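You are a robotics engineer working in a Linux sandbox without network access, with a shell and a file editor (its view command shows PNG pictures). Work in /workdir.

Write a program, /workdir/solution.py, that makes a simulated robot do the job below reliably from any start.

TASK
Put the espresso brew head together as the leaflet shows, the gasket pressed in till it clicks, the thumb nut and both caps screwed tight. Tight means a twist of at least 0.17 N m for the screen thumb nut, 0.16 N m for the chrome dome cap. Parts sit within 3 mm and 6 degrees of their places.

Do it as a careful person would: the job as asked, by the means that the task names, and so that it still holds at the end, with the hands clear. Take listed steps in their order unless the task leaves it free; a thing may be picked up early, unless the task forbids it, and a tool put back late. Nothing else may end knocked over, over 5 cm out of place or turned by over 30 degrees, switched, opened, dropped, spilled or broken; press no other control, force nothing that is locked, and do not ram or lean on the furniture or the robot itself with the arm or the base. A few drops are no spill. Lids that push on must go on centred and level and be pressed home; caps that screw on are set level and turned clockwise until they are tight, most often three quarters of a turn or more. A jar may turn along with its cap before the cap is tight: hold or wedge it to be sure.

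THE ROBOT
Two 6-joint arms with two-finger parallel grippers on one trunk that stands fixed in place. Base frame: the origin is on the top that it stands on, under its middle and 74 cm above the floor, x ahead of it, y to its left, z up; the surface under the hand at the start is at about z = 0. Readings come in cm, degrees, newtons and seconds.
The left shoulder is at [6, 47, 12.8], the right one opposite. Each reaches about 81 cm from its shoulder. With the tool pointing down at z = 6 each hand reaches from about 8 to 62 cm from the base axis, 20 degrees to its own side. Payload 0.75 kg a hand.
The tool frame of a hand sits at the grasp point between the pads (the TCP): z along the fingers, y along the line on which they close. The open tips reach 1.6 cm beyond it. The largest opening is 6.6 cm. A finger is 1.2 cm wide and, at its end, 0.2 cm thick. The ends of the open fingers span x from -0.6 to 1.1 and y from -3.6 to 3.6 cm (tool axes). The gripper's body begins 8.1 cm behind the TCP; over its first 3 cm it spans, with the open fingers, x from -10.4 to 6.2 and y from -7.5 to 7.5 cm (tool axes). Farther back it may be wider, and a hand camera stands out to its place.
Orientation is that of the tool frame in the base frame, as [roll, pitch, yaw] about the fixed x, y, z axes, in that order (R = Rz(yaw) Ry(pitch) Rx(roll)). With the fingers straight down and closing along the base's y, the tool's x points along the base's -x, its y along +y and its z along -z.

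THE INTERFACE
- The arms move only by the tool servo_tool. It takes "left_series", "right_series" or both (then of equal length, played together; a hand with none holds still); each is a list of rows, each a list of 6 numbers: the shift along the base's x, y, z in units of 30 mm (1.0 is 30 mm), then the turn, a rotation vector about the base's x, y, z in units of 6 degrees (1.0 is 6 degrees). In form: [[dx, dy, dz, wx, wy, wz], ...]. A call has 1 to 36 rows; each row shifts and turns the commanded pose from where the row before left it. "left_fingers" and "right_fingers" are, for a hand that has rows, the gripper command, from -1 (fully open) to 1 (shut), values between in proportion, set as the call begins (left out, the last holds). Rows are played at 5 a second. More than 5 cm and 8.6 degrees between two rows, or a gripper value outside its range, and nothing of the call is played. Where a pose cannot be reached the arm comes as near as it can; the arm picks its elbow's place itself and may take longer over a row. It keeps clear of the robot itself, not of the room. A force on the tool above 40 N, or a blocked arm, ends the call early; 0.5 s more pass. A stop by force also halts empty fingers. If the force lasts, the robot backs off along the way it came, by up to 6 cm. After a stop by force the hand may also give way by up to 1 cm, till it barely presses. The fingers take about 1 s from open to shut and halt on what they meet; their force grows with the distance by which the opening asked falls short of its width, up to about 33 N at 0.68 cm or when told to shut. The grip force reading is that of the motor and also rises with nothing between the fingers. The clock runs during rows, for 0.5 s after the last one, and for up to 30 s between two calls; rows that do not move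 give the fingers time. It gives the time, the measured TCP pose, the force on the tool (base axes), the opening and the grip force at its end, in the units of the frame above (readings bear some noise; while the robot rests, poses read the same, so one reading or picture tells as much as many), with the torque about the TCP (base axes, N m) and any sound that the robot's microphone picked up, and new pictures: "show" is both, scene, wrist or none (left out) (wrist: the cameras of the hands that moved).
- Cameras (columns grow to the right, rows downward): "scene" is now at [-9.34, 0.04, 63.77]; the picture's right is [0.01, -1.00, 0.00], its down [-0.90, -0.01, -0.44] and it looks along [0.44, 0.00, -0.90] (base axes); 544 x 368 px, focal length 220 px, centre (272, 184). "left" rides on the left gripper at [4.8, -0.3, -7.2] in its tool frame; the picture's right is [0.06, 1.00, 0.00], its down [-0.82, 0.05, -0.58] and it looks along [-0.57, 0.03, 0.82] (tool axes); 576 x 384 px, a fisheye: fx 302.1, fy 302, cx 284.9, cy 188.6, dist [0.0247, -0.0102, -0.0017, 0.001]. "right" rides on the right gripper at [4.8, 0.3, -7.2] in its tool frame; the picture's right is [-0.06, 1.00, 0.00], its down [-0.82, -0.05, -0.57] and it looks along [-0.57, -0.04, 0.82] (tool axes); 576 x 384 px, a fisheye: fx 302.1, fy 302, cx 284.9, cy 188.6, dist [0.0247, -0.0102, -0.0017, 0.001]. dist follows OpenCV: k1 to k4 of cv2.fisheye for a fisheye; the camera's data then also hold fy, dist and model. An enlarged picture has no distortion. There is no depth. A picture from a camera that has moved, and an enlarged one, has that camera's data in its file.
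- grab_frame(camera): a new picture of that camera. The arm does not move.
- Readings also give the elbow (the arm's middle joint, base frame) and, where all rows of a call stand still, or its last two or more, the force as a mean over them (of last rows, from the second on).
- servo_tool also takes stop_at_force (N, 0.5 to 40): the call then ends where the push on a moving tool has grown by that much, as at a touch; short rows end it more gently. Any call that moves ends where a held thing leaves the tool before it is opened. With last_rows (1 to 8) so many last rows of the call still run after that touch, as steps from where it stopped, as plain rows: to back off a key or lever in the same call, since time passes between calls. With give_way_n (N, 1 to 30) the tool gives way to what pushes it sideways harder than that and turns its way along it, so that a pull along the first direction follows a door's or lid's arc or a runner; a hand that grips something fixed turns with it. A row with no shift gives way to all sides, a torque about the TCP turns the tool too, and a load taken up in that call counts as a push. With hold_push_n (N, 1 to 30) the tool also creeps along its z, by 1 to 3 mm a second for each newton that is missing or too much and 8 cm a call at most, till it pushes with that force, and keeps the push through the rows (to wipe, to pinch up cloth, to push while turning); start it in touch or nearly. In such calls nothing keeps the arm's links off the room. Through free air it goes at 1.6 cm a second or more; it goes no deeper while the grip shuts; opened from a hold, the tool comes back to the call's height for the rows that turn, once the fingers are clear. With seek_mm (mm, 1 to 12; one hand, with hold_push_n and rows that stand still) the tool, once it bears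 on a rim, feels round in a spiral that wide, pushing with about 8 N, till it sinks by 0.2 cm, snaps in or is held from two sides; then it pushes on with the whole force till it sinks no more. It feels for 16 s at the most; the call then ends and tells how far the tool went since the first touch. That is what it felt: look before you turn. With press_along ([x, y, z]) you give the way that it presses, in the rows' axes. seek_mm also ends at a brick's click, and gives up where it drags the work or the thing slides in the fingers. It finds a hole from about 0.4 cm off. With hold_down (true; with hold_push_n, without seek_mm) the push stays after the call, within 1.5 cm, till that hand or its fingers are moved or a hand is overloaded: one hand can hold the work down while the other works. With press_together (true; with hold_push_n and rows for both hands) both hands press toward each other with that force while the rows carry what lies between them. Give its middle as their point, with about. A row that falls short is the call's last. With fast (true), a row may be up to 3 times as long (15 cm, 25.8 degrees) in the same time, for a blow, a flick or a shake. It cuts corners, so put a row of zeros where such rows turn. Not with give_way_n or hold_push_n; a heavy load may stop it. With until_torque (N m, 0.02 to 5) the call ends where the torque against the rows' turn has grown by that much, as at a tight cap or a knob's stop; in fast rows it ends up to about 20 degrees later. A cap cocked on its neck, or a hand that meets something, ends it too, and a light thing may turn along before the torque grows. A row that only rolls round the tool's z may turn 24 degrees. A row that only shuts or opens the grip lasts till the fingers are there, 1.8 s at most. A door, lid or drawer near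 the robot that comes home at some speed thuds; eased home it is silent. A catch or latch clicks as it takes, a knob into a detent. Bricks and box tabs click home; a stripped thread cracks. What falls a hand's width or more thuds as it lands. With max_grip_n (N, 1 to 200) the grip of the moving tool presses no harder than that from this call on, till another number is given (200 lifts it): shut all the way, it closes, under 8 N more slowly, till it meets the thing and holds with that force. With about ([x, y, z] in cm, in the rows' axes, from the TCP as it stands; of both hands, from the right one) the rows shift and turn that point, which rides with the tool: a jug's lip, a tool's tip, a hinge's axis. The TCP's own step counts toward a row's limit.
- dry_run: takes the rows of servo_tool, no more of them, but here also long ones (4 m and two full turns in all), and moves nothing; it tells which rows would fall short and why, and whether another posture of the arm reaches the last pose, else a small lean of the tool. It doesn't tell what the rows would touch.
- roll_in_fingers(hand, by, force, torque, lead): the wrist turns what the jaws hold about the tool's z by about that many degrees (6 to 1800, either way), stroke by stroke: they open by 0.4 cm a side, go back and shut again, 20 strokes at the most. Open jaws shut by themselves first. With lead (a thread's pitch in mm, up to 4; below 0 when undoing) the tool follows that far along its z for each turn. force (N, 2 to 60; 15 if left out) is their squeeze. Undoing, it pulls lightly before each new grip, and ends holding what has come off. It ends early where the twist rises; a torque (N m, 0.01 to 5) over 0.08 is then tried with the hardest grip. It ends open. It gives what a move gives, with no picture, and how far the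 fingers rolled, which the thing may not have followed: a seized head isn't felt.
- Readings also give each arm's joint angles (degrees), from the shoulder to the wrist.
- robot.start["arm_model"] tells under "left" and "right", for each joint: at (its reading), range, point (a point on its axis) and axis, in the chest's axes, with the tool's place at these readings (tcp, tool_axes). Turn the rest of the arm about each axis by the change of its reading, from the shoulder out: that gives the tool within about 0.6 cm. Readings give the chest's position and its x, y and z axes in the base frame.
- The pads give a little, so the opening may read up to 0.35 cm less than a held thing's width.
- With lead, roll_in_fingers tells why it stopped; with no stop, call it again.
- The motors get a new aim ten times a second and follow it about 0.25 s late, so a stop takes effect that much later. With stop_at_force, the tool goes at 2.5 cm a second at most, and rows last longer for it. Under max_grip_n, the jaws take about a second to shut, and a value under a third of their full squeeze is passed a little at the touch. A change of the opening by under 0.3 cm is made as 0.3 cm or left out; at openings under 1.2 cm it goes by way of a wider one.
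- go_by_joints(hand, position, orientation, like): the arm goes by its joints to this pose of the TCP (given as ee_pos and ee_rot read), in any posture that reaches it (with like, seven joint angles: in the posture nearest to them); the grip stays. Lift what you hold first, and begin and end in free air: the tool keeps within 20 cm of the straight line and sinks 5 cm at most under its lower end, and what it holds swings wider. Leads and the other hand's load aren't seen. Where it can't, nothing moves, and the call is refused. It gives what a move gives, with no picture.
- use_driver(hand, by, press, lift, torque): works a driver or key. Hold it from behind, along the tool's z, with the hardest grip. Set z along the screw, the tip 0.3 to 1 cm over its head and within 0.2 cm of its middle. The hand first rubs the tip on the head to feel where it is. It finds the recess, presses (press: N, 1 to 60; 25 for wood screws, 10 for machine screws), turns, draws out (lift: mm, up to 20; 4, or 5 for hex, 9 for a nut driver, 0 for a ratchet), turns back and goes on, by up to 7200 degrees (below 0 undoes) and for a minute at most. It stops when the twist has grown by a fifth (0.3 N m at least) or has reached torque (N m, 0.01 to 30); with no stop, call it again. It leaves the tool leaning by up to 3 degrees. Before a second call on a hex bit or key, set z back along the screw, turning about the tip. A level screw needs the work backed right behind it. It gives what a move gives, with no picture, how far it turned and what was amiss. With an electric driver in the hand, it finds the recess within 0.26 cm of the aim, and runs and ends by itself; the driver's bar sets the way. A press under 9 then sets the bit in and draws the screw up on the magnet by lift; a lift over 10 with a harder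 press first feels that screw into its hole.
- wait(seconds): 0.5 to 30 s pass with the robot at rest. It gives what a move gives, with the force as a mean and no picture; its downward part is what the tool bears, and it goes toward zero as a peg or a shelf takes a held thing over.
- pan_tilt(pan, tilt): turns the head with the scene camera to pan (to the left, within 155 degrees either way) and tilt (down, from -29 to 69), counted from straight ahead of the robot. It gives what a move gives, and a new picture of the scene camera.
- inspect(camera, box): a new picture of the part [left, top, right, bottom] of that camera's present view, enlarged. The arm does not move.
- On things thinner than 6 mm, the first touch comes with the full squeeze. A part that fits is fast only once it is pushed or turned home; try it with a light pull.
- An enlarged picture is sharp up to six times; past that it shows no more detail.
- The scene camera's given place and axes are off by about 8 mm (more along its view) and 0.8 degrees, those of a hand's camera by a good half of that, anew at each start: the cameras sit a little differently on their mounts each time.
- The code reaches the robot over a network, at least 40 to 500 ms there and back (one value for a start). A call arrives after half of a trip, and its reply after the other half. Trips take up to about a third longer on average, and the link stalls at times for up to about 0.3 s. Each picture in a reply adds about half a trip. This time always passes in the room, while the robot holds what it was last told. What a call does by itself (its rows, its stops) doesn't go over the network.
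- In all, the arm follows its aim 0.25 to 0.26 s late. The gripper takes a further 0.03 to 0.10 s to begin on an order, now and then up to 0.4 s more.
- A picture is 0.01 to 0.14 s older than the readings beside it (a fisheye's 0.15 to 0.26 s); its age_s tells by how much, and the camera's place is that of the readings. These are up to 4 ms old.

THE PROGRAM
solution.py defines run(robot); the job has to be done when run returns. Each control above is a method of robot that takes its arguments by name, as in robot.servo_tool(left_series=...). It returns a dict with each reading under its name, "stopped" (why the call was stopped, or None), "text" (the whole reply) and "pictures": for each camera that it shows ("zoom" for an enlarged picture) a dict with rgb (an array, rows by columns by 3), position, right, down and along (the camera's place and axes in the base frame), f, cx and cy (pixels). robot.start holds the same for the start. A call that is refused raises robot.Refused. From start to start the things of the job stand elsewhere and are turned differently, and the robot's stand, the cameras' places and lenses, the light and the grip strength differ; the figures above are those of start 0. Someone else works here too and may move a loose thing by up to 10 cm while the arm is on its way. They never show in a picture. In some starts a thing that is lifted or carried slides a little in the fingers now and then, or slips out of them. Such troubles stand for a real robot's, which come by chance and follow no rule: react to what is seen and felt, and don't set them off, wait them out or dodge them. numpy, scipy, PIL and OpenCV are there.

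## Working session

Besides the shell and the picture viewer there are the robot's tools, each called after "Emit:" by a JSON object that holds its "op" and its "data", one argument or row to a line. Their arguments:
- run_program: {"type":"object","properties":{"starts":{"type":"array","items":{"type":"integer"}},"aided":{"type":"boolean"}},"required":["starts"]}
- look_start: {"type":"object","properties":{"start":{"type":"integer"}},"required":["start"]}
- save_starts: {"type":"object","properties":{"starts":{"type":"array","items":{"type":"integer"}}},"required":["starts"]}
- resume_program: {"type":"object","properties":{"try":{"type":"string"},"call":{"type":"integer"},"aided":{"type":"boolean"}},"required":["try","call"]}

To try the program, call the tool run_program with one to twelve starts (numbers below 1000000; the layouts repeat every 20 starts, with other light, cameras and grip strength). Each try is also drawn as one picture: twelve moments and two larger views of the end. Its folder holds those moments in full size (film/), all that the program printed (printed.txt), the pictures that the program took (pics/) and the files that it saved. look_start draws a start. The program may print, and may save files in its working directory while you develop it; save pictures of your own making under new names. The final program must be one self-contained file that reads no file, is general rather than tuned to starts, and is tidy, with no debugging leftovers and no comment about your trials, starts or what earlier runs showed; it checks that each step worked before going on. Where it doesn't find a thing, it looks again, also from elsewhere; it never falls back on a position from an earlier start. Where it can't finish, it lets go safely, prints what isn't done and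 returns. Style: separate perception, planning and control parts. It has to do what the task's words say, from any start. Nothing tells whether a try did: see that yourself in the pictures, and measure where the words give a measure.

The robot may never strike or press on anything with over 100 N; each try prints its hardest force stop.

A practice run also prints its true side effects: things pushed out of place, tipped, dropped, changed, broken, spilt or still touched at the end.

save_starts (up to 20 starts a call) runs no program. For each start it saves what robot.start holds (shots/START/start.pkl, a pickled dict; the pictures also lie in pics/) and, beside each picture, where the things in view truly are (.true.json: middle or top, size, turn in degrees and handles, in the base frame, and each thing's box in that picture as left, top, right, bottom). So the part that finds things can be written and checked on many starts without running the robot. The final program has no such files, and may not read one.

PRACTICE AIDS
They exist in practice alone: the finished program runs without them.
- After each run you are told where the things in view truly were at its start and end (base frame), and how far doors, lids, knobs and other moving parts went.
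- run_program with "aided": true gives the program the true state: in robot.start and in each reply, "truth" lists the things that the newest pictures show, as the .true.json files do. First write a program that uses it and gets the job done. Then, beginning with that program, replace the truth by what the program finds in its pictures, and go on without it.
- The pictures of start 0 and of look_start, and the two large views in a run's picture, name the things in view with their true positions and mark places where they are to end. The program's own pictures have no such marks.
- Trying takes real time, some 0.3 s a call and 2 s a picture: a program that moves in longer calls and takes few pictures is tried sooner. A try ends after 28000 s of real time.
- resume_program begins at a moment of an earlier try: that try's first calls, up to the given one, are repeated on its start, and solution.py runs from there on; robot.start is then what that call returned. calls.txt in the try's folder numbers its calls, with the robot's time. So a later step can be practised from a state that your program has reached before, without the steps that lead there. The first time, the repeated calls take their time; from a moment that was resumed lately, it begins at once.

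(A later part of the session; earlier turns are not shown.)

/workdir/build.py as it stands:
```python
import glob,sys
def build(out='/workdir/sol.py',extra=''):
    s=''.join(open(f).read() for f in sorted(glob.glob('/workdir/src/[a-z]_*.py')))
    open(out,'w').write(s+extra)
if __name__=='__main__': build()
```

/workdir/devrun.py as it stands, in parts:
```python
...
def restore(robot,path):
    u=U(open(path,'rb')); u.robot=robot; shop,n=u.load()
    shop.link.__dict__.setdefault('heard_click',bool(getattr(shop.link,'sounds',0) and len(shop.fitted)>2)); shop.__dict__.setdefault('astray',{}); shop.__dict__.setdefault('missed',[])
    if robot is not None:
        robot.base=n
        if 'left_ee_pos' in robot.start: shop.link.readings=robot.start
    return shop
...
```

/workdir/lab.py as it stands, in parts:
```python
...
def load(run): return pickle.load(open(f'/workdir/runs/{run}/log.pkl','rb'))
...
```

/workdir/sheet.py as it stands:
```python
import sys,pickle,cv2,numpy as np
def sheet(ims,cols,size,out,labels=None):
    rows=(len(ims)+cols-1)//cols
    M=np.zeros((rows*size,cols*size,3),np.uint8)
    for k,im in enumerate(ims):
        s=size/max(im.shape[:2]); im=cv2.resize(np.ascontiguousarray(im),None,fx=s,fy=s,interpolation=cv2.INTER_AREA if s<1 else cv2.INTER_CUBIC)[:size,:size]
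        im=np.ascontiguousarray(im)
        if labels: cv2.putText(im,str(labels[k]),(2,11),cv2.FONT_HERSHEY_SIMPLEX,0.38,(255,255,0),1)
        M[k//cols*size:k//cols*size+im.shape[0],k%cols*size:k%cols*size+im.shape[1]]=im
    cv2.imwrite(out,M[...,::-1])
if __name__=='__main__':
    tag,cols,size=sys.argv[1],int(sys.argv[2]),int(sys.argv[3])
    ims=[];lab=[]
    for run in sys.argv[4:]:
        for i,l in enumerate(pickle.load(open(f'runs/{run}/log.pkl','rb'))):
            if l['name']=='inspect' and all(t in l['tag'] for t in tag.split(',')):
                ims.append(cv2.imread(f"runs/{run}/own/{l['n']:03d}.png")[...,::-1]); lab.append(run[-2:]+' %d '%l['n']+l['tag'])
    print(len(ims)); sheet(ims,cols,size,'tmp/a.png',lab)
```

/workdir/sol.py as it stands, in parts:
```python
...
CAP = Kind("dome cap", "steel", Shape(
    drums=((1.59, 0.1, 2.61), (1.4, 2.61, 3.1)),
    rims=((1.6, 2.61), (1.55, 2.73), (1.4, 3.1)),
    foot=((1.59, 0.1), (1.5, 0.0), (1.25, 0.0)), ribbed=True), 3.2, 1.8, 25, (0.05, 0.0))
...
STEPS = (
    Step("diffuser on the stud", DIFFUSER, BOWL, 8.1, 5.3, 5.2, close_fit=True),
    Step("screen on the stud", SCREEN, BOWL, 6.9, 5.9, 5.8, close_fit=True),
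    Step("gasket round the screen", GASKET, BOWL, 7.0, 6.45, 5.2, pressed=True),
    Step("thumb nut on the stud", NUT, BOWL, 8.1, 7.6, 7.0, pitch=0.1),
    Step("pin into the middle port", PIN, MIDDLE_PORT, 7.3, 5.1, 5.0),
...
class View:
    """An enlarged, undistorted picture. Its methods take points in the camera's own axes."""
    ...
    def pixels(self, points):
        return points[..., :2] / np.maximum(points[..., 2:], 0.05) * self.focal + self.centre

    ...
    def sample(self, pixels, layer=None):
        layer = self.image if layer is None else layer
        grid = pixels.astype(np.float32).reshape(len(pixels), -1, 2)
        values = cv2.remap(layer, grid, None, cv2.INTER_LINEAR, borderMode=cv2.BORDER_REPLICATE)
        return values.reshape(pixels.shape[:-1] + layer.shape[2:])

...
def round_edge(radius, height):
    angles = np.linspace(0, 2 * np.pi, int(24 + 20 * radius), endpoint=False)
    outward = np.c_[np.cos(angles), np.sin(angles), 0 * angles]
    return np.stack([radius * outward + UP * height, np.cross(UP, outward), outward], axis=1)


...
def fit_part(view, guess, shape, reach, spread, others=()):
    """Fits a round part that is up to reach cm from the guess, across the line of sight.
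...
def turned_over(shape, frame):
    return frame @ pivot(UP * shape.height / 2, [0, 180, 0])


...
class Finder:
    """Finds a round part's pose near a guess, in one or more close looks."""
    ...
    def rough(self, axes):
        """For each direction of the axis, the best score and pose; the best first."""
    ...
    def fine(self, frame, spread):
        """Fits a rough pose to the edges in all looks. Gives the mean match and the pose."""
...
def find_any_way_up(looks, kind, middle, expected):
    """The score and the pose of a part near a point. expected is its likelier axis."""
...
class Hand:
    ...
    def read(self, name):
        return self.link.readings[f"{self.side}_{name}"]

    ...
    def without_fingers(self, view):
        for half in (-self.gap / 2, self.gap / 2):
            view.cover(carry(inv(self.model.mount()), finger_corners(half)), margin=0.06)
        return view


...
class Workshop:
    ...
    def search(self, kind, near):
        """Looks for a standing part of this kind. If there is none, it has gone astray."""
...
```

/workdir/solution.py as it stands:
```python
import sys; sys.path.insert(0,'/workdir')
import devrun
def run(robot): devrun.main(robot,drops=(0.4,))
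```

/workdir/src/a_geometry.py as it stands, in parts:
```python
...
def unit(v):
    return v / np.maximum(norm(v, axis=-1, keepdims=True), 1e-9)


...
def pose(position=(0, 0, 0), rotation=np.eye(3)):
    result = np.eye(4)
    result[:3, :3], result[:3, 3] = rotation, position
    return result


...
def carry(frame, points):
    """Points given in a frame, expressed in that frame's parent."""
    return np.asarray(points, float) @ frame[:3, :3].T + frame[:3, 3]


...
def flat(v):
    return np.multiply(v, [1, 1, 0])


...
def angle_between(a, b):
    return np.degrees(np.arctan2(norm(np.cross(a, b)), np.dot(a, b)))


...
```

```bash
cd /workdir; cat > rp.py <<'EOF'
import sys,glob,re
pat=re.compile(r'^(?!  \d+ (part|load|body|onbody|lowered|stroke|pressed|tighten|stray|TRACKED)| \d+ (take|grabbed|PUT)|== CK|STEP|calls|   setback in|Setback: .* astray|\s*$)|RELAY|NONE|LOST')
for d in sorted(sum((glob.glob(f'runs/{a.replace("_","_start") if "_" in a else a+"_*"}') for a in sys.argv[1:]),[])):
    L=open(d+'/printed.txt').read().split('\n'); print('##',d[5:])
    for l in L:
        if l.startswith('STEP'): st=l.split()[1]
        if pat.search(l) and 'follow<survey' not in l and "'heard: thud']" not in l:
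            l=re.sub(r'\s+',' ',l).replace('; the commanded pose is now the measured one','').replace('array','').replace('[ ','[').replace(' ]',']')
            print(re.sub(r'(\.\d)\d',r'\1',l)[:135] if 'examine' not in l else re.sub(r' cpu \d+','',l)[:135])
EOF
python3 rp.py 039_60 039_61 039_62 039_65
```

```text
## 039_start60
 !! call 119 play<seek<insert<do ['the left tool went since the first touch: [0.0, 0.0, -1.2]', 'stopped in row 2 (left hand): it sank 
 119 SEEK [22.2 10.9 5.7]
 !! call 170 play<nudge<step_down<press ['heard: snap']
Setback: the thumb nut is not where it was seen.
 185 take right thumb nut [18.6 -6.5 0.] RELAY twist 0 lean 20 cost 14.6
Setback: the thumb nut is not where it was seen.
 190 SEARCH thumb nut [18.4 -7.1 8.3]
 474 INJECT way dome cap [30.4 -22.4 14.1]
 !! call 475 insert<do<run ['taken']
 lies T[33.8, -24.1] z[0.0, 3.2] tilt90 yaw56.0
 490 suspects False [([33.4, -24.5 , 1.1]), ([10.1, -16.0, 1.1]), ([11.7, -40.8, 1.1])]
 506 examine [33.45 -24.5 1.1] 1.40 [33.36 -24.6 1.29] tilt 89 yaw -34 T[33.8, -24.1] z[0.0, 3.2] tilt90 yaw56.0
 508 grab right dome cap cost 1.1 width 3.2 -> posture 0 stance [35.8 37.0 2.4 -71.3 -12.8 37.8] cpu 110
 547 suspects False [([29.4, -30.6, 1.1]), ([69.3, -28.3, 1.1]), ([19.4, -6.6, 1.1])]
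 563 examine [29.49 -30.66 1.1] 1.55 [29.38 -30.64 1.4] tilt 1 yaw -164 T[29.9, -30.2] z[0.0, 3.3] tilt0
The brew head is put together.
## 039_start61
 77 INJECT hover brass diffuser [24.1 -7.2 10.4]
 !! call 78 insert<do<run ['taken']
 lies T[21.3, -7.2] z[5.8, 7.4] tilt180 yaw124.0
 111 suspects False [([19.3, -6.6, 2.9]), ([5.1, 3.1, 1.1]), ([23.3, -29.9, 1.1])]
 126 examine [19.31 -6.65 2.9] 0.52 [21.21 -8.16 4.52] tilt 87 yaw 41 T[21.3, -7.2] z[5.8, 7.4] tilt180 yaw124.0
 126 examine [5.14 3.12 1.1] 0.00 None T[21.3, -7.2] z[5.8, 7.4] tilt180 yaw124.0
 142 examine [23.38 -29.99 1.1] 0.74 [22.82 -30.65 0.52] tilt 167 yaw -89 T[21.3, -7.2] z[5.8, 7.4] tilt180 yaw124.0
 157 examine [24.36 -7.17 7.] 0.73 [22.33 -7.87 7.83] tilt 114 yaw 100 T[21.3, -7.2] z[5.8, 7.4] tilt180 yaw124.0
 172 examine [28.45 -9.03 6.8] 0.82 [29.6 -10.31 5.6] tilt 101 yaw 63 T[21.3, -7.2] z[5.8, 7.4] tilt180 yaw124.0
 187 examine [31.36 -10.36 8.] 0.85 [31.53 -10.46 8.39] tilt 107 yaw 71 T[21.3, -7.2] z[5.8, 7.4] tilt180 yaw124.0
 202 examine [34. -11.56 6.8] 0.82 [35.42 -12.81 6.44] tilt 108 yaw 60 T[21.3, -7.2] z[5.8, 7.4] tilt180 yaw124.0
 244 suspects True [([27. , -0.8, 1.1]), ([19.9, -4.4 , 2.9]), ([19.3, -15.9, 1.1])]
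 261 examine [27. -0.84 1.1] 0.80 [28.01 -0.95 2.78] tilt 93 yaw 66 T[21.3, -7.2] z[5.8, 7.4] tilt180 yaw124.0
 276 examine [19.96 -4.4 2.9] 0.49 [21.89 -5.27 4.24] tilt 106 yaw -55 T[21.3, -7.2] z[5.8, 7.4] tilt180 yaw124.0
 292 examine [19.31 -15.91 1.1] 0.43 [21.24 -14.5 1.27] tilt 118 yaw -113 T[21.3, -7.2] z[5.8, 7.4] tilt180 yaw124.0
Stopped at 'diffuser on the stud': the brass diffuser could not be found.
Not done: diffuser on the stud; screen on the stud; gasket round the screen; thumb nut on the stud; pin into the middle port; spring ov
## 039_start62
 76 INJECT way brass diffuser [9.9 10.9 12.2]
 !! call 77 insert<do<run ['taken']
 lies T[10.0, 11.0] z[0.0, 1.6] tilt0
 94 suspects False [([10.0, 11.4, 1.1]), ([2.8, 4.7, 1.1]), ([15.4, 21.5, 1.1])]
 110 examine [10.07 11.49 1.1] 2.35 [10.05 11.52 0.63] tilt 0 yaw -166 T[10.0, 11.0] z[0.0, 1.6] tilt0
 !! call 224 play<nudge<step_down<press ['heard: snap']
 250 INJECT way thumb nut [26.6 5.6 15.0]
 !! call 251 insert<do<run ['taken']
 lies T[15.8, -0.3] z[0.0, 1.4] tilt0
 266 suspects False [([15.9, 0.1, 1.1]), ([5.0, 3.7, 1.1]), ([32.4, -8.6, 2.9])]
 282 examine [15.95 0.18 1.1] 2.13 [15.72 0.15 0.65] tilt 0 yaw 92 T[15.8, -0.3] z[0.0, 1.4] tilt0
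 542 INJECT way dome cap [29.6 -26.7 14.2]
 !! call 543 insert<do<run ['taken']
 lies T[45.6, -36.1] z[-0.2, 3.4] tilt90 yaw166.0
 558 suspects False [([45.7, -36.9, 1.1]), ([47.9, -16.9, 1.1]), ([7. , -31.8, 1.1])]
 574 examine [45.77 -36.95 1.1] 1.17 [45.26 -36.27 1.53] tilt 89 yaw 76 T[45.6, -36.1] z[-0.2, 3.4] tilt90 yaw166.0
 574 examine [47.95 -16.99 1.1] 0.00 None T[45.6, -36.1] z[-0.2, 3.4] tilt90 yaw166.0
 591 examine [7. -31.83 1.1] 1.54 [7.81 -31.12 1.37] tilt 1 yaw -121 T[8.1, -31.3] z[0.0, 3.3] tilt0
 746 SEARCH dome cap [27.7 -6.8 13.5]
Setback: the dome cap is not where it was seen.
 772 SEARCH dome cap [45.1 -36.0 8.6]
 798 suspects False [([45.2, -36.3, 1.1]), ([16.1 , -45.5, 1.1]), ([24.9, -26.9 , 1.1])]
 814 examine [45.26 -36.38 1.1] 1.21 [45.22 -36.3 1.52] tilt 90 yaw 75 T[45.6, -36.1] z[-0.2, 3.4] tilt90 yaw166.0
 826 examine [16.1 -45.51 1.1] 0.62 [14.71 -44.47 0.27] tilt 80 yaw -179 T[45.6, -36.1] z[-0.2, 3.4] tilt90 yaw166.0
 843 examine [24.93 -26.9 1.1] 0.55 [23.23 -26.78 0.02] tilt 41 yaw -123 T[27.8, -6.9] z[6.6, 9.9] tilt0
 885 suspects True [([45.5, -36.9, 1.1]), ([52.4, 14.5, 1.1]), ([1.4, 5.3, 1.1])]
 885 examine [52.44 14.56 1.1] 0.00 None T[27.8, -6.9] z[6.6, 9.9] tilt0
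 885 examine [1.45 5.39 1.1] 0.00 None T[27.8, -6.9] z[6.6, 9.9] tilt0
 889 grab right dome cap cost 8.0 width 3.2 -> posture 1 stance [40.7 15.5 2.9 -120.7 -0. 0.] cpu 177
 926 suspects False [([31.4, -45.2, 1.1])]
 942 examine [31.46 -45.26 1.1] 1.31 [31.2 -44.97 1.43] tilt 90 yaw 170 T[31.6, -45.0] z[-0.4, 3.5] tilt90 yaw-100.0
 948 grab right dome cap cost 4.9 width 3.2 -> posture 0 stance [24.1 6.2 2.5 -7.6 42.4 -28.3] cpu 191
 985 suspects False [([31.1, -43.1, 1.1]), ([55.7, -26.7, 1.1]), ([72.9, -41.7, 1.1])]
 1001 examine [31.16 -43.14 1.1] 1.60 [31.03 -42.99 1.5] tilt 1 yaw 171 T[31.5, -43.0] z[0.0, 3.3] tilt0
 1021 INJECT hover dome cap [23.6 -11.0 12.2]
 !! call 1022 insert<do<run ['taken']
 lies T[23.9, -11.3] z[7.1, 10.4] tilt0
 1100 body NONE [0.9 0.4] [83, 628] T[29.2, -5.3] z[0.0, 8.1] tilt0 yaw-132.0
The brew head is put together.
## 039_start65
 123 INJECT hover shower screen [42.5 6.6 10.8]
 !! call 124 insert<do<run ['taken']
 lies T[43.5, 6.4] z[4.6, 9.3] tilt37 yaw-117.0
 157 suspects False [([25.9, -11.3, 1.1]), ([44.9 , -18.0, 1.1]), ([5.9, 1.9, 1.1])]
 175 examine [25.96 -11.35 1.1] 0.70 [26.53 -10.4 1.02] tilt 22 yaw -133 T[43.5, 6.4] z[4.6, 9.3] tilt37 yaw-117.0
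 191 examine [44.9 -18.02 1.1] 0.77 [44.36 -17.21 1.32] tilt 27 yaw 20 T[43.5, 6.4] z[4.6, 9.3] tilt37 yaw-117.0
 202 examine [5.96 1.92 1.1] 0.66 [4.35 3.62 0.08] tilt 75 yaw -137 T[43.5, 6.4] z[4.6, 9.3] tilt37 yaw-117.0
 220 examine [42.38 6.73 7.] 1.58 [43.42 6.64 6.87] tilt 37 yaw 10 T[43.5, 6.4] z[4.6, 9.3] tilt37 yaw-117.0
 222 grab left shower screen cost 3.0 width 4.4 -> posture 0 stance [55.1 -47.0 8.3 56.6 4.4 6.6] cpu 56
 261 suspects False [([43.2, 22.8, 1.1]), ([25.5, -11.8, 1.1]), ([42.6, 13.5, 1.1])]
 277 examine [43.27 22.81 1.1] 1.82 [43.13 22.8 0.69] tilt 1 yaw -147 T[43.4, 22.4] z[0.0, 1.2] tilt0
 !! call 303 play<seek<insert<do ['the left tool went since the first touch: [-0.0, 0.0, -1.3]', 'stopped in row 2 (left hand): it sank
 303 SEEK [42.4 6.6 5.4]
 !! call 360 play<nudge<step_down<press ['heard: snap']
 364 take left thumb nut [59.4 16.2 0.] RELAY twist 15 lean 12 cost 11.6
 548 INJECT hover valve pin [41.7 -1.0 10.5]
 !! call 549 insert<do<run ['taken']
 lies T[50.2, -4.7] z[-0.4, 2.1] tilt98 yaw-166.0
 582 suspects False [([50.1, -4.6 , 1.1]), ([37.9, -8.3, 2.9]), ([45.3, -15.6, 1.1])]
 598 examine [50.11 -4.6 1.1] 1.55 [50.23 -4.68 0.66] tilt 97 yaw -77 T[50.2, -4.7] z[-0.4, 2.1] tilt98 yaw-166.0
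Stopped at 'pin into the middle port': the valve pin lies where no hand can take it.
Not done: pin into the middle port; spring over the pin; filter into the end port; cap on the middle port; cap on the end port
```

```bash
cd /workdir; python3 rp.py 039_63 039_64 | cut -c1-125; sed -n '/STEP 3/,/STEP 4/p' runs/039_start60/printed.txt | cut -c1-130 | head -16
```

```text
## 039_start63
 115 INJECT way shower screen [21.2 0.6 14.8]
 !! call 116 insert<do<run ['taken']
 lies T[18.8, 7.0] z[0.0, 1.2] tilt180 yaw112.0
 131 suspects False [([19.5, 7.2, 1.1]), ([20.0, -23.4 , 1.1]), ([4.4, 4.7, 1.1])]
 147 examine [19.55 7.21 1.1] 1.68 [19.52 7.19 0.39] tilt 177 yaw 30 T[18.8, 7.0] z[0.0, 1.2] tilt180 yaw112.0
 149 grab left shower screen cost 9.6 width 4.4 -> posture 1 stance [41.1 -70.7 1.7 155.8 32.8 -14.7] cpu 35
 194 suspects False [([19.0, 12.5, 1.1]), ([4.1, 5. , 1.1]), ([52.4, -11.6, 1.1])]
 210 examine [19.07 12.51 1.1] 1.45 [18.9 12.6 2.25] tilt 91 yaw 5 T[18.2, 12.4] z[-0.6, 5.0] tilt90 yaw95.0
 212 grab left shower screen cost 5.4 width 4.4 -> posture 0 stance [36.8 -67.5 2.9 65.1 3.5 -43.8] cpu 48
 250 suspects False [([18.7, 12.6, 1.1]), ([4.4, 3.9 , 1.1]), ([20.6, -24.0, 1.1])]
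 266 examine [18.76 12.65 1.1] 2.01 [18.78 12.63 0.59] tilt 0 yaw 20 T[18.1, 12.4] z[0.0, 1.2] tilt0
 !! call 290 play<seek<insert<do ['the left tool went since the first touch: [0.0, -0.0, -0.1]', 'stopped in row 2 (left hand
 290 SEEK [19.2 -3.3 5.5]
 314 INJECT way group gasket [32.2 12.1 14.8]
 !! call 315 insert<do<run ['taken']
 lies T[32.3, 11.2] z[0.0, 3.4] tilt21 yaw-110.0
 330 suspects False [([33.0, 11.4, 1.1]), ([23.1, -6.5, 2.9]), ([30.0, -3.0, 2.9])]
 346 examine [33.09 11.44 1.1] 2.18 [33.01 11.42 1.46] tilt 21 yaw 70 T[32.3, 11.2] z[0.0, 3.4] tilt21 yaw-110.0
 348 grab left group gasket cost 0.0 width 5.6 -> posture 0 stance [44.7 -52.9 3.1 -56.6 -0. -0.] cpu 93
Setback: the fingers did not find the group gasket.
 377 suspects False [([31.4, 14.1 , 1.1]), ([23.1, -6.5, 2.9]), ([30.0, -3.0, 2.9])]
 393 examine [31.42 14.1 1.1] 2.22 [31.4 14.06 0.57] tilt 0 yaw 13 T[30.7, 13.8] z[0.0, 1.5] tilt0
 !! call 442 play<nudge<step_down<press ['heard: snap']
 !! call 460 play<follow<insert<do ['heard: thud, thud']
 462 INJECT way thumb nut [26.2 2.1 14.9]
 !! call 463 insert<do<run ['taken']
 lies T[11.8, 18.3] z[-0.5, 2.8] tilt90 yaw-19.0
 478 suspects False [([12.8 , 18.5, 1.1]), ([5.1, 4.4, 1.1]), ([32.6, -18.1, 1.1])]
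 494 examine [12.8 18.53 1.1] 1.49 [12.47 18.55 1.16] tilt 91 yaw -109 T[11.8, 18.3] z[-0.5, 2.8] tilt90 yaw-19.0
 496 grab left thumb nut cost 8.0 width 2.4 -> posture 1 stance [29.5 -77.6 2.5 -31.3 -0. -0.] cpu 128
 534 suspects False [([15.0, 18.9, 1.1]), ([3.7, 4.8, 1.1]), ([15.1, 2.5 , 1.1])]
 550 examine [15.07 18.93 1.1] 1.69 [15.09 19.02 1.07] tilt 93 yaw -72 T[14.3, 18.8] z[-0.5, 2.8] tilt90 yaw17.0
 552 grab left thumb nut cost 3.2 width 2.4 -> posture 0 stance [30.6 -71.9 2.0 0.3 -40. -0.2] cpu 139
 588 suspects False [([16.6, 18.7, 1.1]), ([3.2, 5.5, 1.1]), ([15.2, 2.5, 1.1])]
 604 examine [16.66 18.76 1.1] 2.18 [16.66 18.74 0.73] tilt 0 yaw 18 T[16.0, 18.5] z[0.0, 1.4] tilt0
 822 INJECT hover jet filter [31.0 2.0 10.3]
 !! call 823 insert<do<run ['taken']
 lies T[43.7, 9.9] z[-0.1, 1.6] tilt90 yaw127.0
 858 suspects False [([44.5 , 10.1, 1.1]), ([54.3 , -7.0, 1.1]), ([18.3, -22.8, 1.1])]
 874 examine [44.5 10.13 1.1] 1.64 [44.44 10.21 0.23] tilt 88 yaw 37 T[43.7, 9.9] z[-0.1, 1.6] tilt90 yaw127.0
 876 grab left jet filter cost 8.0 width 1.4 -> posture 1 stance [53.4 -42.6 2. -100.5 -0. 0.] cpu 197
 914 suspects False [([47.0, 19.3, 1.1]), ([33.9, 7.7, 1.1])]
 930 examine [47.02 19.39 1.1] 1.63 [47.15 19.39 0.07] tilt 89 yaw 115 T[46.3, 18.9] z[0.0, 1.4] tilt90 yaw24.0
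 932 grab left jet filter cost 1.8 width 1.4 -> posture 0 stance [47.8 -32.5 1.8 -32.5 37.1 -23.6] cpu 209
 971 suspects False [([47.0, 20.9, 1.1]), ([83.9, 23.1, 1.1]), ([33.4, 8.2, 1.3])]
 987 examine [47.04 20.99 1.1] 2.07 [46.97 21.12 1.62] tilt 1 yaw -63 T[46.2, 20.8] z[0.0, 4.0] tilt0
 1045 INJECT way dome cap [30.5 -40.0 13.7]
 !! call 1046 insert<do<run ['taken']
 lies 
 1061 suspects False [([30.0, -44.9, 1.1]), ([21.3, -23.3, 1.1]), ([20.1, -20.9, 1.1])]
 1077 examine [30.04 -44.96 1.1] 1.37 [29.79 -44.63 1.51] tilt 180 yaw -64
 1079 grab right dome cap cost 9.6 width 3.2 -> posture 1 stance [24.7 7.2 2.8 37.9 -31.5 -24.6] cpu 257
 1116 suspects False [([31.1, -43.4, 1.1]), ([54.2, -28.5, 1.1])]
 1132 examine [31.17 -43.41 1.1] 1.47 [31.18 -43.26 1.2] tilt 89 yaw -20 T[30.5, -43.2] z[0.0, 3.2] tilt90 yaw69.0
 1134 grab right dome cap cost 2.0 width 3.2 -> posture 0 stance [26.7 6.9 2.5 -27.3 -31.9 16.5] cpu 270
 1171 suspects False [([31.4, -43.1, 1.1]), ([54.2, -28.7, 1.1])]
 1187 examine [31.48 -43.16 1.1] 1.58 [31.34 -42.98 1.32] tilt 0 yaw 31 T[30.6, -42.9] z[0.0, 3.3] tilt0
 1294 INJECT way dome cap [25.5 -11.4 14.4]
 !! call 1295 insert<do<run ['taken']
 lies T[24.3, -17.2] z[0.0, 3.3] tilt180 yaw-80.0
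 1310 suspects False [([25.2, -17.4, 1.1]), ([5.3, -1.1, 1.1]), ([54.3, -18.3, 1.1])]
 1326 examine [25.27 -17.44 1.1] 1.48 [25.19 -17.25 1.86] tilt 5 yaw -174 T[24.3, -17.2] z[0.0, 3.3] tilt180 yaw-80.0
Setback: the dome cap is not where it was seen.
 1335 SEARCH dome cap [25.2 -17.2 5.6]
Setback: it would not go in.
 1472 suspects False [([23.1 , -16.8, 1.1]), ([54. , -24.1, 1.1]), ([21.1, 3.2, 2.9])]
 1488 examine [23.1 -16.87 1.1] 1.53 [22.8 -17. 1.91] tilt 1 yaw 101
 1509 suspects False [([23.0, -16.8, 1.1]), ([54. , -23.9, 1.1]), ([20.8, 3.1, 2.9])]
 1525 examine [23.08 -16.87 1.1] 1.51 [22.82 -16.99 1.9] tilt 1 yaw 97
 1546 suspects False [([23.0, -16.8, 1.1]), ([54.0, -23.9 , 1.1]), ([4.0, -1.7, 1.1])]
 1562 examine [23.09 -16.87 1.1] 1.48 [22.86 -17.02 2.08] tilt 6 yaw -129
 1586 suspects False [([23.0, -16.8, 1.1]), ([53.9, -23.9, 1.1]), ([4.3, -1.5, 1.1])]
 1586 examine [53.93 -23.91 1.1] 0.00 None
 1586 examine [4.33 -1.59 1.1] 0.00 None
 1628 suspects True [([22.8, -16.3, 1.1]), ([22.5, -19.5, 1.1]), ([4.3, 4.3 , 1.1])]
 1646 examine [22.53 -19.59 1.1] 0.83 [22.97 -17.61 1.35] tilt 27 yaw 95
 1646 examine [4.31 4.3 1.1] 0.00 None
Stopped at 'cap on the end port': the dome cap could not be found.
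Not done: cap on the end port
## 039_start64
 78 INJECT hover brass diffuser [29.2 -4.8 10.4]
 !! call 79 insert<do<run ['taken']
 lies T[30.6, 3.5] z[0.0, 1.6] tilt0
 114 suspects False [([31.0, 3.8, 1.1]), ([5.0, 3.0, 1.1]), ([36.2, -16.7 , 1.1])]
 132 examine [31.04 3.83 1.1] 2.26 [30.86 3.95 0.66] tilt 0 yaw -127 T[30.6, 3.5] z[0.0, 1.6] tilt0
 200 INJECT way shower screen [26.0 13.6 15.0]
 !! call 201 insert<do<run ['taken']
 lies T[24.8, 9.8] z[-0.2, 3.3] tilt28 yaw-62.0
 216 suspects False [([7.9 , 37.2, 1.1]), ([50.4, -0.3, 1.1]), ([31.2, 1.7, 1.1])]
 216 examine [7.9 37.28 1.1] 0.00 None T[24.8, 9.8] z[-0.2, 3.3] tilt28 yaw-62.0
 216 examine [50.47 -0.38 1.1] 0.00 None T[24.8, 9.8] z[-0.2, 3.3] tilt28 yaw-62.0
 231 examine [31.21 1.77 1.1] 0.78 [32.39 1.78 2.56] tilt 102 yaw -89 T[24.8, 9.8] z[-0.2, 3.3] tilt28 yaw-62.0
 273 suspects True [([29.4, 1.7, 1.1]), ([41.4, -8.6 , 1.1]), ([26.8, 11.6, 1.1])]
 290 examine [29.47 1.76 1.1] 0.75 [27.8 2.28 2.37] tilt 71 yaw -89 T[24.8, 9.8] z[-0.2, 3.3] tilt28 yaw-62.0
 309 examine [41.43 -8.6 1.1] 0.77 [41.39 -8.08 1.63] tilt 37 yaw 8 T[24.8, 9.8] z[-0.2, 3.3] tilt28 yaw-62.0
 327 examine [26.84 11.63 1.1] 1.60 [24.92 10.29 1.38] tilt 29 yaw -141 T[24.8, 9.8] z[-0.2, 3.3] tilt28 yaw-62.0
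 329 grab left shower screen cost 0.0 width 4.4 -> posture 0 stance [41.2 -62.5 2.8 101.1 -0. -0.] cpu 83
 373 suspects False [([38.9, 13.2, 1.1]), ([27.5, 1.6, 1.1]), ([41.8, -8.8, 1.1])]
 389 examine [38.95 13.28 1.1] 1.92 [38.75 13.29 0.56] tilt 1 yaw -165 T[38.7, 12.7] z[0.0, 1.2] tilt0
 !! call 470 play<nudge<step_down<press ['heard: snap']
 498 INJECT way thumb nut [19.4 -1.4 13.9]
 !! call 499 insert<do<run ['taken']
 lies T[19.1, -1.6] z[0.0, 1.4] tilt0
 514 suspects False [([19.5 , -1.2, 1.1]), ([33.3, -18.7, 2.9]), ([34.1, -11.6, 2.9])]
 530 examine [19.5 -1.27 1.1] 2.09 [19.42 -1.38 0.74] tilt 0 yaw -96 T[19.1, -1.6] z[0.0, 1.4] tilt0
 688 INJECT way valve pin [41.3 -33.2 12.5]
 !! call 689 insert<do<run ['taken']
 lies T[37.9, -35.5] z[-0.7, 2.4] tilt98 yaw115.0
 704 suspects False [([38.7, -34.9, 1.1]), ([36.2, -20.1, 1.1]), ([24.4 , -29.0, 1.1])]
 720 examine [38.78 -34.94 1.1] 1.62 [38.51 -35.08 0.7] tilt 99 yaw -147 T[37.9, -35.5] z[-0.7, 2.4] tilt98 yaw115.0
 722 grab right valve pin cost 8.2 width 1.2 -> posture 1 stance [33.8 19.8 1.9 13.1 -7.7 -1.8] cpu 154
 760 suspects False [([47.3 , -39.0, 1.1]), ([33.9, -22.3, 1.1]), ([36.2, -21.9, 1.1])]
 776 examine [47.3 -39.04 1.1] 1.64 [47.06 -39. 0.68] tilt 98 yaw 161 T[46.4, -39.5] z[-0.7, 2.3] tilt98 yaw65.0
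 778 grab right valve pin cost 2.1 width 1.2 -> posture 0 stance [39.9 12.6 1.5 148.4 30.6 -18.8] cpu 165
 819 suspects False [([47.2, -39.2 , 1.1]), ([33.7, -22.7, 1.7]), ([42.6, -30.0, 1.1])]
 835 examine [47.24 -39.2 1.1] 2.05 [47.09 -39.22 1.87] tilt 0 yaw 93 T[46.4, -39.7] z[0.0, 4.0] tilt0
 895 INJECT hover valve spring [29.0 -12.8 11.9]
 !! call 896 insert<do<run ['taken']
 lies T[28.6, -13.4] z[6.6, 9.0] tilt0
 1063 INJECT hover dome cap [29.2 -18.6 11.3]
 !! call 1064 insert<do<run ['taken']
 lies T[28.7, -19.1] z[7.1, 10.4] tilt0
 1138 body NONE [0.7 0.4] [81, 496] T[28.6, -11.1] z[0.0, 8.1] tilt0 yaw-89.0
The brew head is put together.
STEP 3 thumb nut on the stud
 174 take left thumb nut [7.76 6.66 0.  ]  twist -15 lean 0 cost 4.9
  179 part 0.86 [ 7.81  6.84 -0.07] T[7.7, 6.9] z[0.0, 1.4] tilt0
   setback in see_part : the thumb nut is not where it was seen
   setback in take : the thumb nut is not where it was seen
Setback: the thumb nut is not where it was seen.
 185 take right thumb nut [18.63 -6.57  0.  ] RELAY twist 0 lean 20 cost 14.6
   setback in see_part : the thumb nut is not where it was seen
   setback in take : the thumb nut is not where it was seen
Setback: the thumb nut is not where it was seen.
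  190 SEARCH thumb nut [18.48 -7.11  8.37]
 213 take left thumb nut [ 7.98 11.96  0.  ]  twist 15 lean 0 cost 1.3
  218 part 0.85 [ 7.98 12.5  -0.07] T[7.8, 12.6] z[0.0, 1.4] tilt0
  221 part 0.84 [ 7.96 12.56 -0.03] T[7.8, 12.6] z[0.0, 1.4] tilt0
  224 load 0.73 gap 2.3 top [-0.03  0.    0.74] axis [-0.2  0.3] foot [ 8.03 12.64 -0.04] T[7.9, 12.6] z[0.0, 1.4] tilt0
  227 load 0.75 gap 2.3 top [-0.03 -0.    0.74] axis [-0.3  0.2] foot [22.25 10.77 11.05] T[22.2, 11.0] z[11.1, 12.5] tilt1
```

```bash
cd /workdir; grep -l "left the tool" runs/*/printed.txt | while read f; do grep -H "left the tool" $f | sed 's/; the commanded.*//; s/runs\///; s/\/printed.txt//; s/the held thing left the tool//' | cut -c1-170; done; ls runs | wc -l
```

```text
029_start17:   !! call 82 play<follow<travel<hover ['stopped in row 5 (left hand): 
031_start11:   !! call 295 play<nudge<settle<regrip ['stopped in row 2 (left hand): 
031_start19:   !! call 190 play<follow<travel<hover ['heard: thud', 'stopped in row 6 (left hand): 
031_start4:   !! call 376 play<relax<stroke<screw ['stopped in row 3 (right hand): 
031_start5:   !! call 207 play<follow<travel<hover ['stopped in row 7 (left hand): 
032_start1:   !! call 232 play<nudge<settle<regrip ['stopped in row 3 (left hand): 
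032_start1:   !! call 275 play<nudge<settle<regrip ['stopped in row 3 (left hand): 
032_start1:   !! call 306 play<nudge<settle<regrip ['stopped in row 2 (left hand): 
032_start1:   !! call 324 play<nudge<settle<regrip ['stopped in row 2 (left hand): 
033_start18:   !! call 719 play<follow<travel<put_down ['stopped in row 7 (right hand): 
033_start18:   !! call 763 play<follow<travel<hover ['stopped in row 6 (left hand): 
033_start5:   !! call 498 play<follow<travel<hover ['heard: thud', 'stopped in row 8 (right hand): 
037_start56:   !! call 75 play<follow<travel<hover ['heard: thud', 'stopped in row 12 (right hand): 
037_start58:   !! call 90 play<follow<travel<hover ['heard: thud', 'stopped in row 15 (left hand): 
038_start56:   !! call 235 play<follow<travel<put_down ['stopped in row 4 (left hand): 
93
```

```bash
cd /workdir; cat lab.py; cat > y10.py <<'EOF'
"""collects the examine cases of runs"""
from lab import *
import devrun,re
KEY={'brass diffuser':'diffuser','shower screen':'shower','group gasket':'gasket','thumb nut':'nut','valve pin':'pin','valve spring':'spring','jet filter':'filter','dome cap':'cap'}
def reading(l,side):
    s=l['state']; return pose(s[side+'_ee_pos'],Rotation.from_euler('xyz',s[side+'_ee_rot'],degrees=True).as_matrix())
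def hand_for(shop,l):
    side=l['args']['camera']; h=[h for h in shop.hands if h.side==side][0]; shop.link.readings=l['state']; return h
def view_of(d,shop,l):
    h=hand_for(shop,l); p=dict(l['reply']['pictures']['zoom']); p['rgb']=cv2.imread(f"{d}/own/{l['n']:03d}.png")[...,::-1]
    return h.without_fingers(View(p)),h.camera
def cases(pattern):
    for d in sorted(glob.glob('runs/'+pattern)):
        L=pickle.load(open(d+'/log.pkl','rb')); cks=sorted(glob.glob(d+'/ck_*.pkl')); shop=devrun.restore(None,cks[0])
        for line in open(d+'/printed.txt'):
            if line.startswith('STEP'): step=int(line.split()[1])
            m=re.match(r'\s+(\d+) examine \[(.*?)\] (\S+) ',line)
            if not m or m[3]=='0.00': continue
            n=int(m[1]); point=np.array(m[2].split(),float); group=[]
            for l in L[::-1]:
                if l['n']>n or l['name']!='inspect': continue
                if 'examine' not in l['tag'] or len(group)==3 or (group and group[-1]['n']-l['n']>9): break
                group.append(l)
            kind=STEPS[step].kind
            T=[t for l in group for t in l['reply'].get('truth',[]) if KEY[kind.name] in t['name'] and norm(flat(np.array(t['centre'])-point))<3.5]
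            yield dict(d=d,n=n,kind=kind,point=point,truth=T[0] if T else None,score=float(m[3]),group=group[::-1],shop=shop,step=step)
if __name__=='__main__':
    rows=[]
    for c in cases('039*'):
        if c['kind'] is CAP and c['score']>1.1:
            print(c['d'],c['n'],c['truth'] and c['truth']['tilt'])
            if c['n'] in(563,1077,1187,1326,1001,1488): rows.append(np.hstack([cv2.resize(cv2.imread(f"{c['d']}/own/{l['n']:03d}.png"),(330,330))[65:265,65:265] for l in c['group']]))
    cv2.imwrite('tmp/a.png',np.vstack([np.hstack(rows[k:k+2]) for k in(0,2,4)]))
EOF
python3 y10.py
```

```text
import pickle,json,sys,time
import build; build.build()
import sol
from sol import *
from sheet import sheet
np.set_printoptions(precision=2,suppress=True,linewidth=200)
def rpy(r): return Rotation.from_euler('xyz',r,degrees=True).as_matrix()
def load(run): return pickle.load(open(f'/workdir/runs/{run}/log.pkl','rb'))
def truth(start): return json.load(open(f'/workdir/shots/{start%20}/pics/000_scene.true.json'))['things']
def body_truth(start):
    t=truth(start)[0]; return pose(t['centre'][:2]+[0],turn(UP*t['yaw']))
def tool_of(st,h): return pose(st[h+'_ee_pos'],rpy(st[h+'_ee_rot']))
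def cam_of(pic):
    u,_,v=np.linalg.svd(np.array([pic['right'],pic['down'],pic['along']]).T); return pose(pic['position'],u@v)
def draw(view,frame,outline,im=None,col=(0,255,0),s=1):
    if im is None: im=cv2.resize(np.clip(view.image,0,255).astype(np.uint8),None,fx=s,fy=s,interpolation=cv2.INTER_CUBIC)
    for u in view.pixels(carry(frame,outline[:,0])):
        if np.abs(u).max()<2000: cv2.circle(im,tuple(int(x) for x in ((u+0.5)*s-0.5)*16),16,col,-1,cv2.LINE_AA,4)
    return im

import glob
def R(run): return run if 'start' in run else run.replace('_','_start')
def entry(run,n): return [l for l in load(R(run)) if l['n']==n][0]
def picture(run,n):
    l=entry(run,n); return dict(l['reply']['pictures']['zoom'],rgb=cv2.imread(f"/workdir/runs/{R(run)}/own/{n:03d}.png")[...,::-1].copy())
runs/039_start60 506 90
runs/039_start60 563 0
runs/039_start62 574 90
runs/039_start62 591 0
runs/039_start62 814 90
runs/039_start62 942 90
runs/039_start62 1001 0
runs/039_start63 1077 None
runs/039_start63 1132 90
runs/039_start63 1187 0
runs/039_start63 1326 180
runs/039_start63 1488 None
runs/039_start63 1525 None
runs/039_start63 1562 None
```

View /workdir/tmp/a.png

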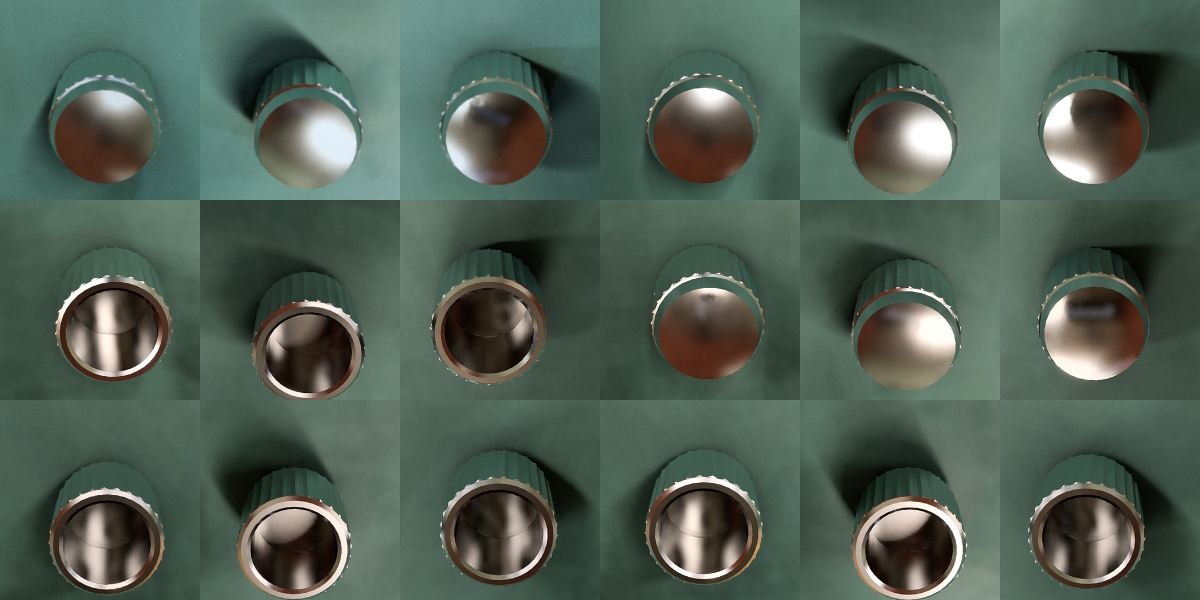

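```bash
cd /workdir; cat > y11.py <<'EOF'
from y10 import *
def rough_end(look,kind,frame):
    (view,camera),height=look,kind.shape.height
    seen=fit_part(view,inv(camera)@frame,kind.shape,0.3,[0.2,0.2,0.2,2,2,0.01]).frame
    facing=unit(inv(seen)[:3,3]-UP*height/2)[2]
    rings=round_edge(1,0)[:,None,0]*np.linspace(0.8,1.27,20)[:,None]+UP*height*(facing>0)
    light=np.log(view.sample(view.pixels(carry(seen,rings))).mean(-1)+12)
    return facing,np.median(np.abs(np.diff(light,2,axis=1)).max(1))
for c in cases('039*'):
    if c['kind'] is CAP and c['score']>1.1:
        looks=[view_of(c['d'],c['shop'],l) for l in c['group']]
        s,f=find_any_way_up(looks,CAP,c['point'],UP)
        out=[]
        for g in (f,turned_over(CAP.shape,f)):
            fi=Finder(looks,CAP.shape,g,0.6,np.arange(-0.75,0.8,0.25)); sc,g=fi.rough([g[:3,2]])[0]; m,g=fi.fine(g,[0.3,0.3,0.3,6,6,0.01])
            out.append('t%.0f %.2f+%.2f %s'%(angle_between(g[:3,2],UP),sc,m,np.array([rough_end(l,CAP,g) for l in looks]).T.round(2).tolist()))
        print(c['n'],c['truth'] and c['truth']['tilt'],*out)
EOF
python3 y11.py
```

```text
506 90 t89 0.87+0.52 [[-0.11, 0.38, -0.3], [0.01, 0.02, 0.13]] t92 0.70+0.41 [[0.07, -0.45, 0.3], [0.02, 0.02, 0.02]]
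563 0 t1 0.76+0.76 [[0.93, 0.92, 0.92], [0.03, 0.02, 0.04]] t179 0.62+0.48 [[-0.94, -0.94, -0.94], [0.04, 0.02, 0.04]]
574 90 t89 0.68+0.53 [[-0.14, -0.27, 0.36], [0.09, 0.12, 0.01]] t93 0.56+0.40 [[0.13, 0.24, -0.42], [0.01, 0.01, 0.01]]
591 0 t1 0.71+0.80 [[0.96, 0.96, 0.94], [0.01, 0.01, 0.02]] t179 0.62+0.49 [[-0.97, -0.97, -0.95], [0.02, 0.02, 0.02]]
814 90 t89 0.69+0.49 [[-0.12, -0.25, 0.37], [0.06, 0.12, 0.02]] t91 0.55+0.43 [[0.12, 0.23, -0.42], [0.01, 0.01, 0.01]]
942 90 t90 0.74+0.56 [[0.34, -0.16, 0.01], [0.01, 0.03, 0.01]] t91 0.70+0.49 [[-0.36, 0.12, -0.05], [0.01, 0.03, 0.02]]
1001 0 t1 0.77+0.77 [[0.94, 0.93, 0.94], [0.02, 0.01, 0.02]] t180 0.64+0.46 [[-0.95, -0.94, -0.94], [0.02, 0.02, 0.02]]
1077 None t180 0.81+0.61 [[-0.92, -0.91, -0.93], [0.28, 0.62, 0.44]] t0 0.88+0.46 [[0.93, 0.92, 0.93], [0.33, 0.45, 0.36]]
1132 90 t88 0.82+0.60 [[-0.32, 0.27, -0.1], [0.23, 0.02, 0.03]] t91 0.69+0.51 [[0.31, -0.27, 0.07], [0.03, 0.02, 0.01]]
1187 0 t0 0.77+0.78 [[0.91, 0.91, 0.93], [0.03, 0.02, 0.02]] t180 0.64+0.46 [[-0.93, -0.92, -0.94], [0.03, 0.03, 0.03]]
1326 180 t1 0.93+0.48 [[0.93, 0.91, 0.92], [0.26, 0.36, 0.34]] t180 0.86+0.61 [[-0.93, -0.92, -0.93], [0.35, 0.7, 0.41]]
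1488 None t1 0.93+0.51 [[0.93, 0.91, 0.93], [0.48, 0.58, 0.3]] t180 0.91+0.64 [[-0.93, -0.92, -0.92], [0.37, 0.56, 0.4]]
1525 None t2 0.94+0.50 [[0.93, 0.91, 0.93], [0.26, 0.52, 0.29]] t180 0.90+0.63 [[-0.93, -0.92, -0.92], [0.34, 0.6, 0.42]]
1562 None t3 0.92+0.47 [[0.95, 0.91, 0.92], [0.39, 0.42, 0.26]] t180 0.86+0.62 [[-0.93, -0.92, -0.92], [0.4, 0.56, 0.45]]
```

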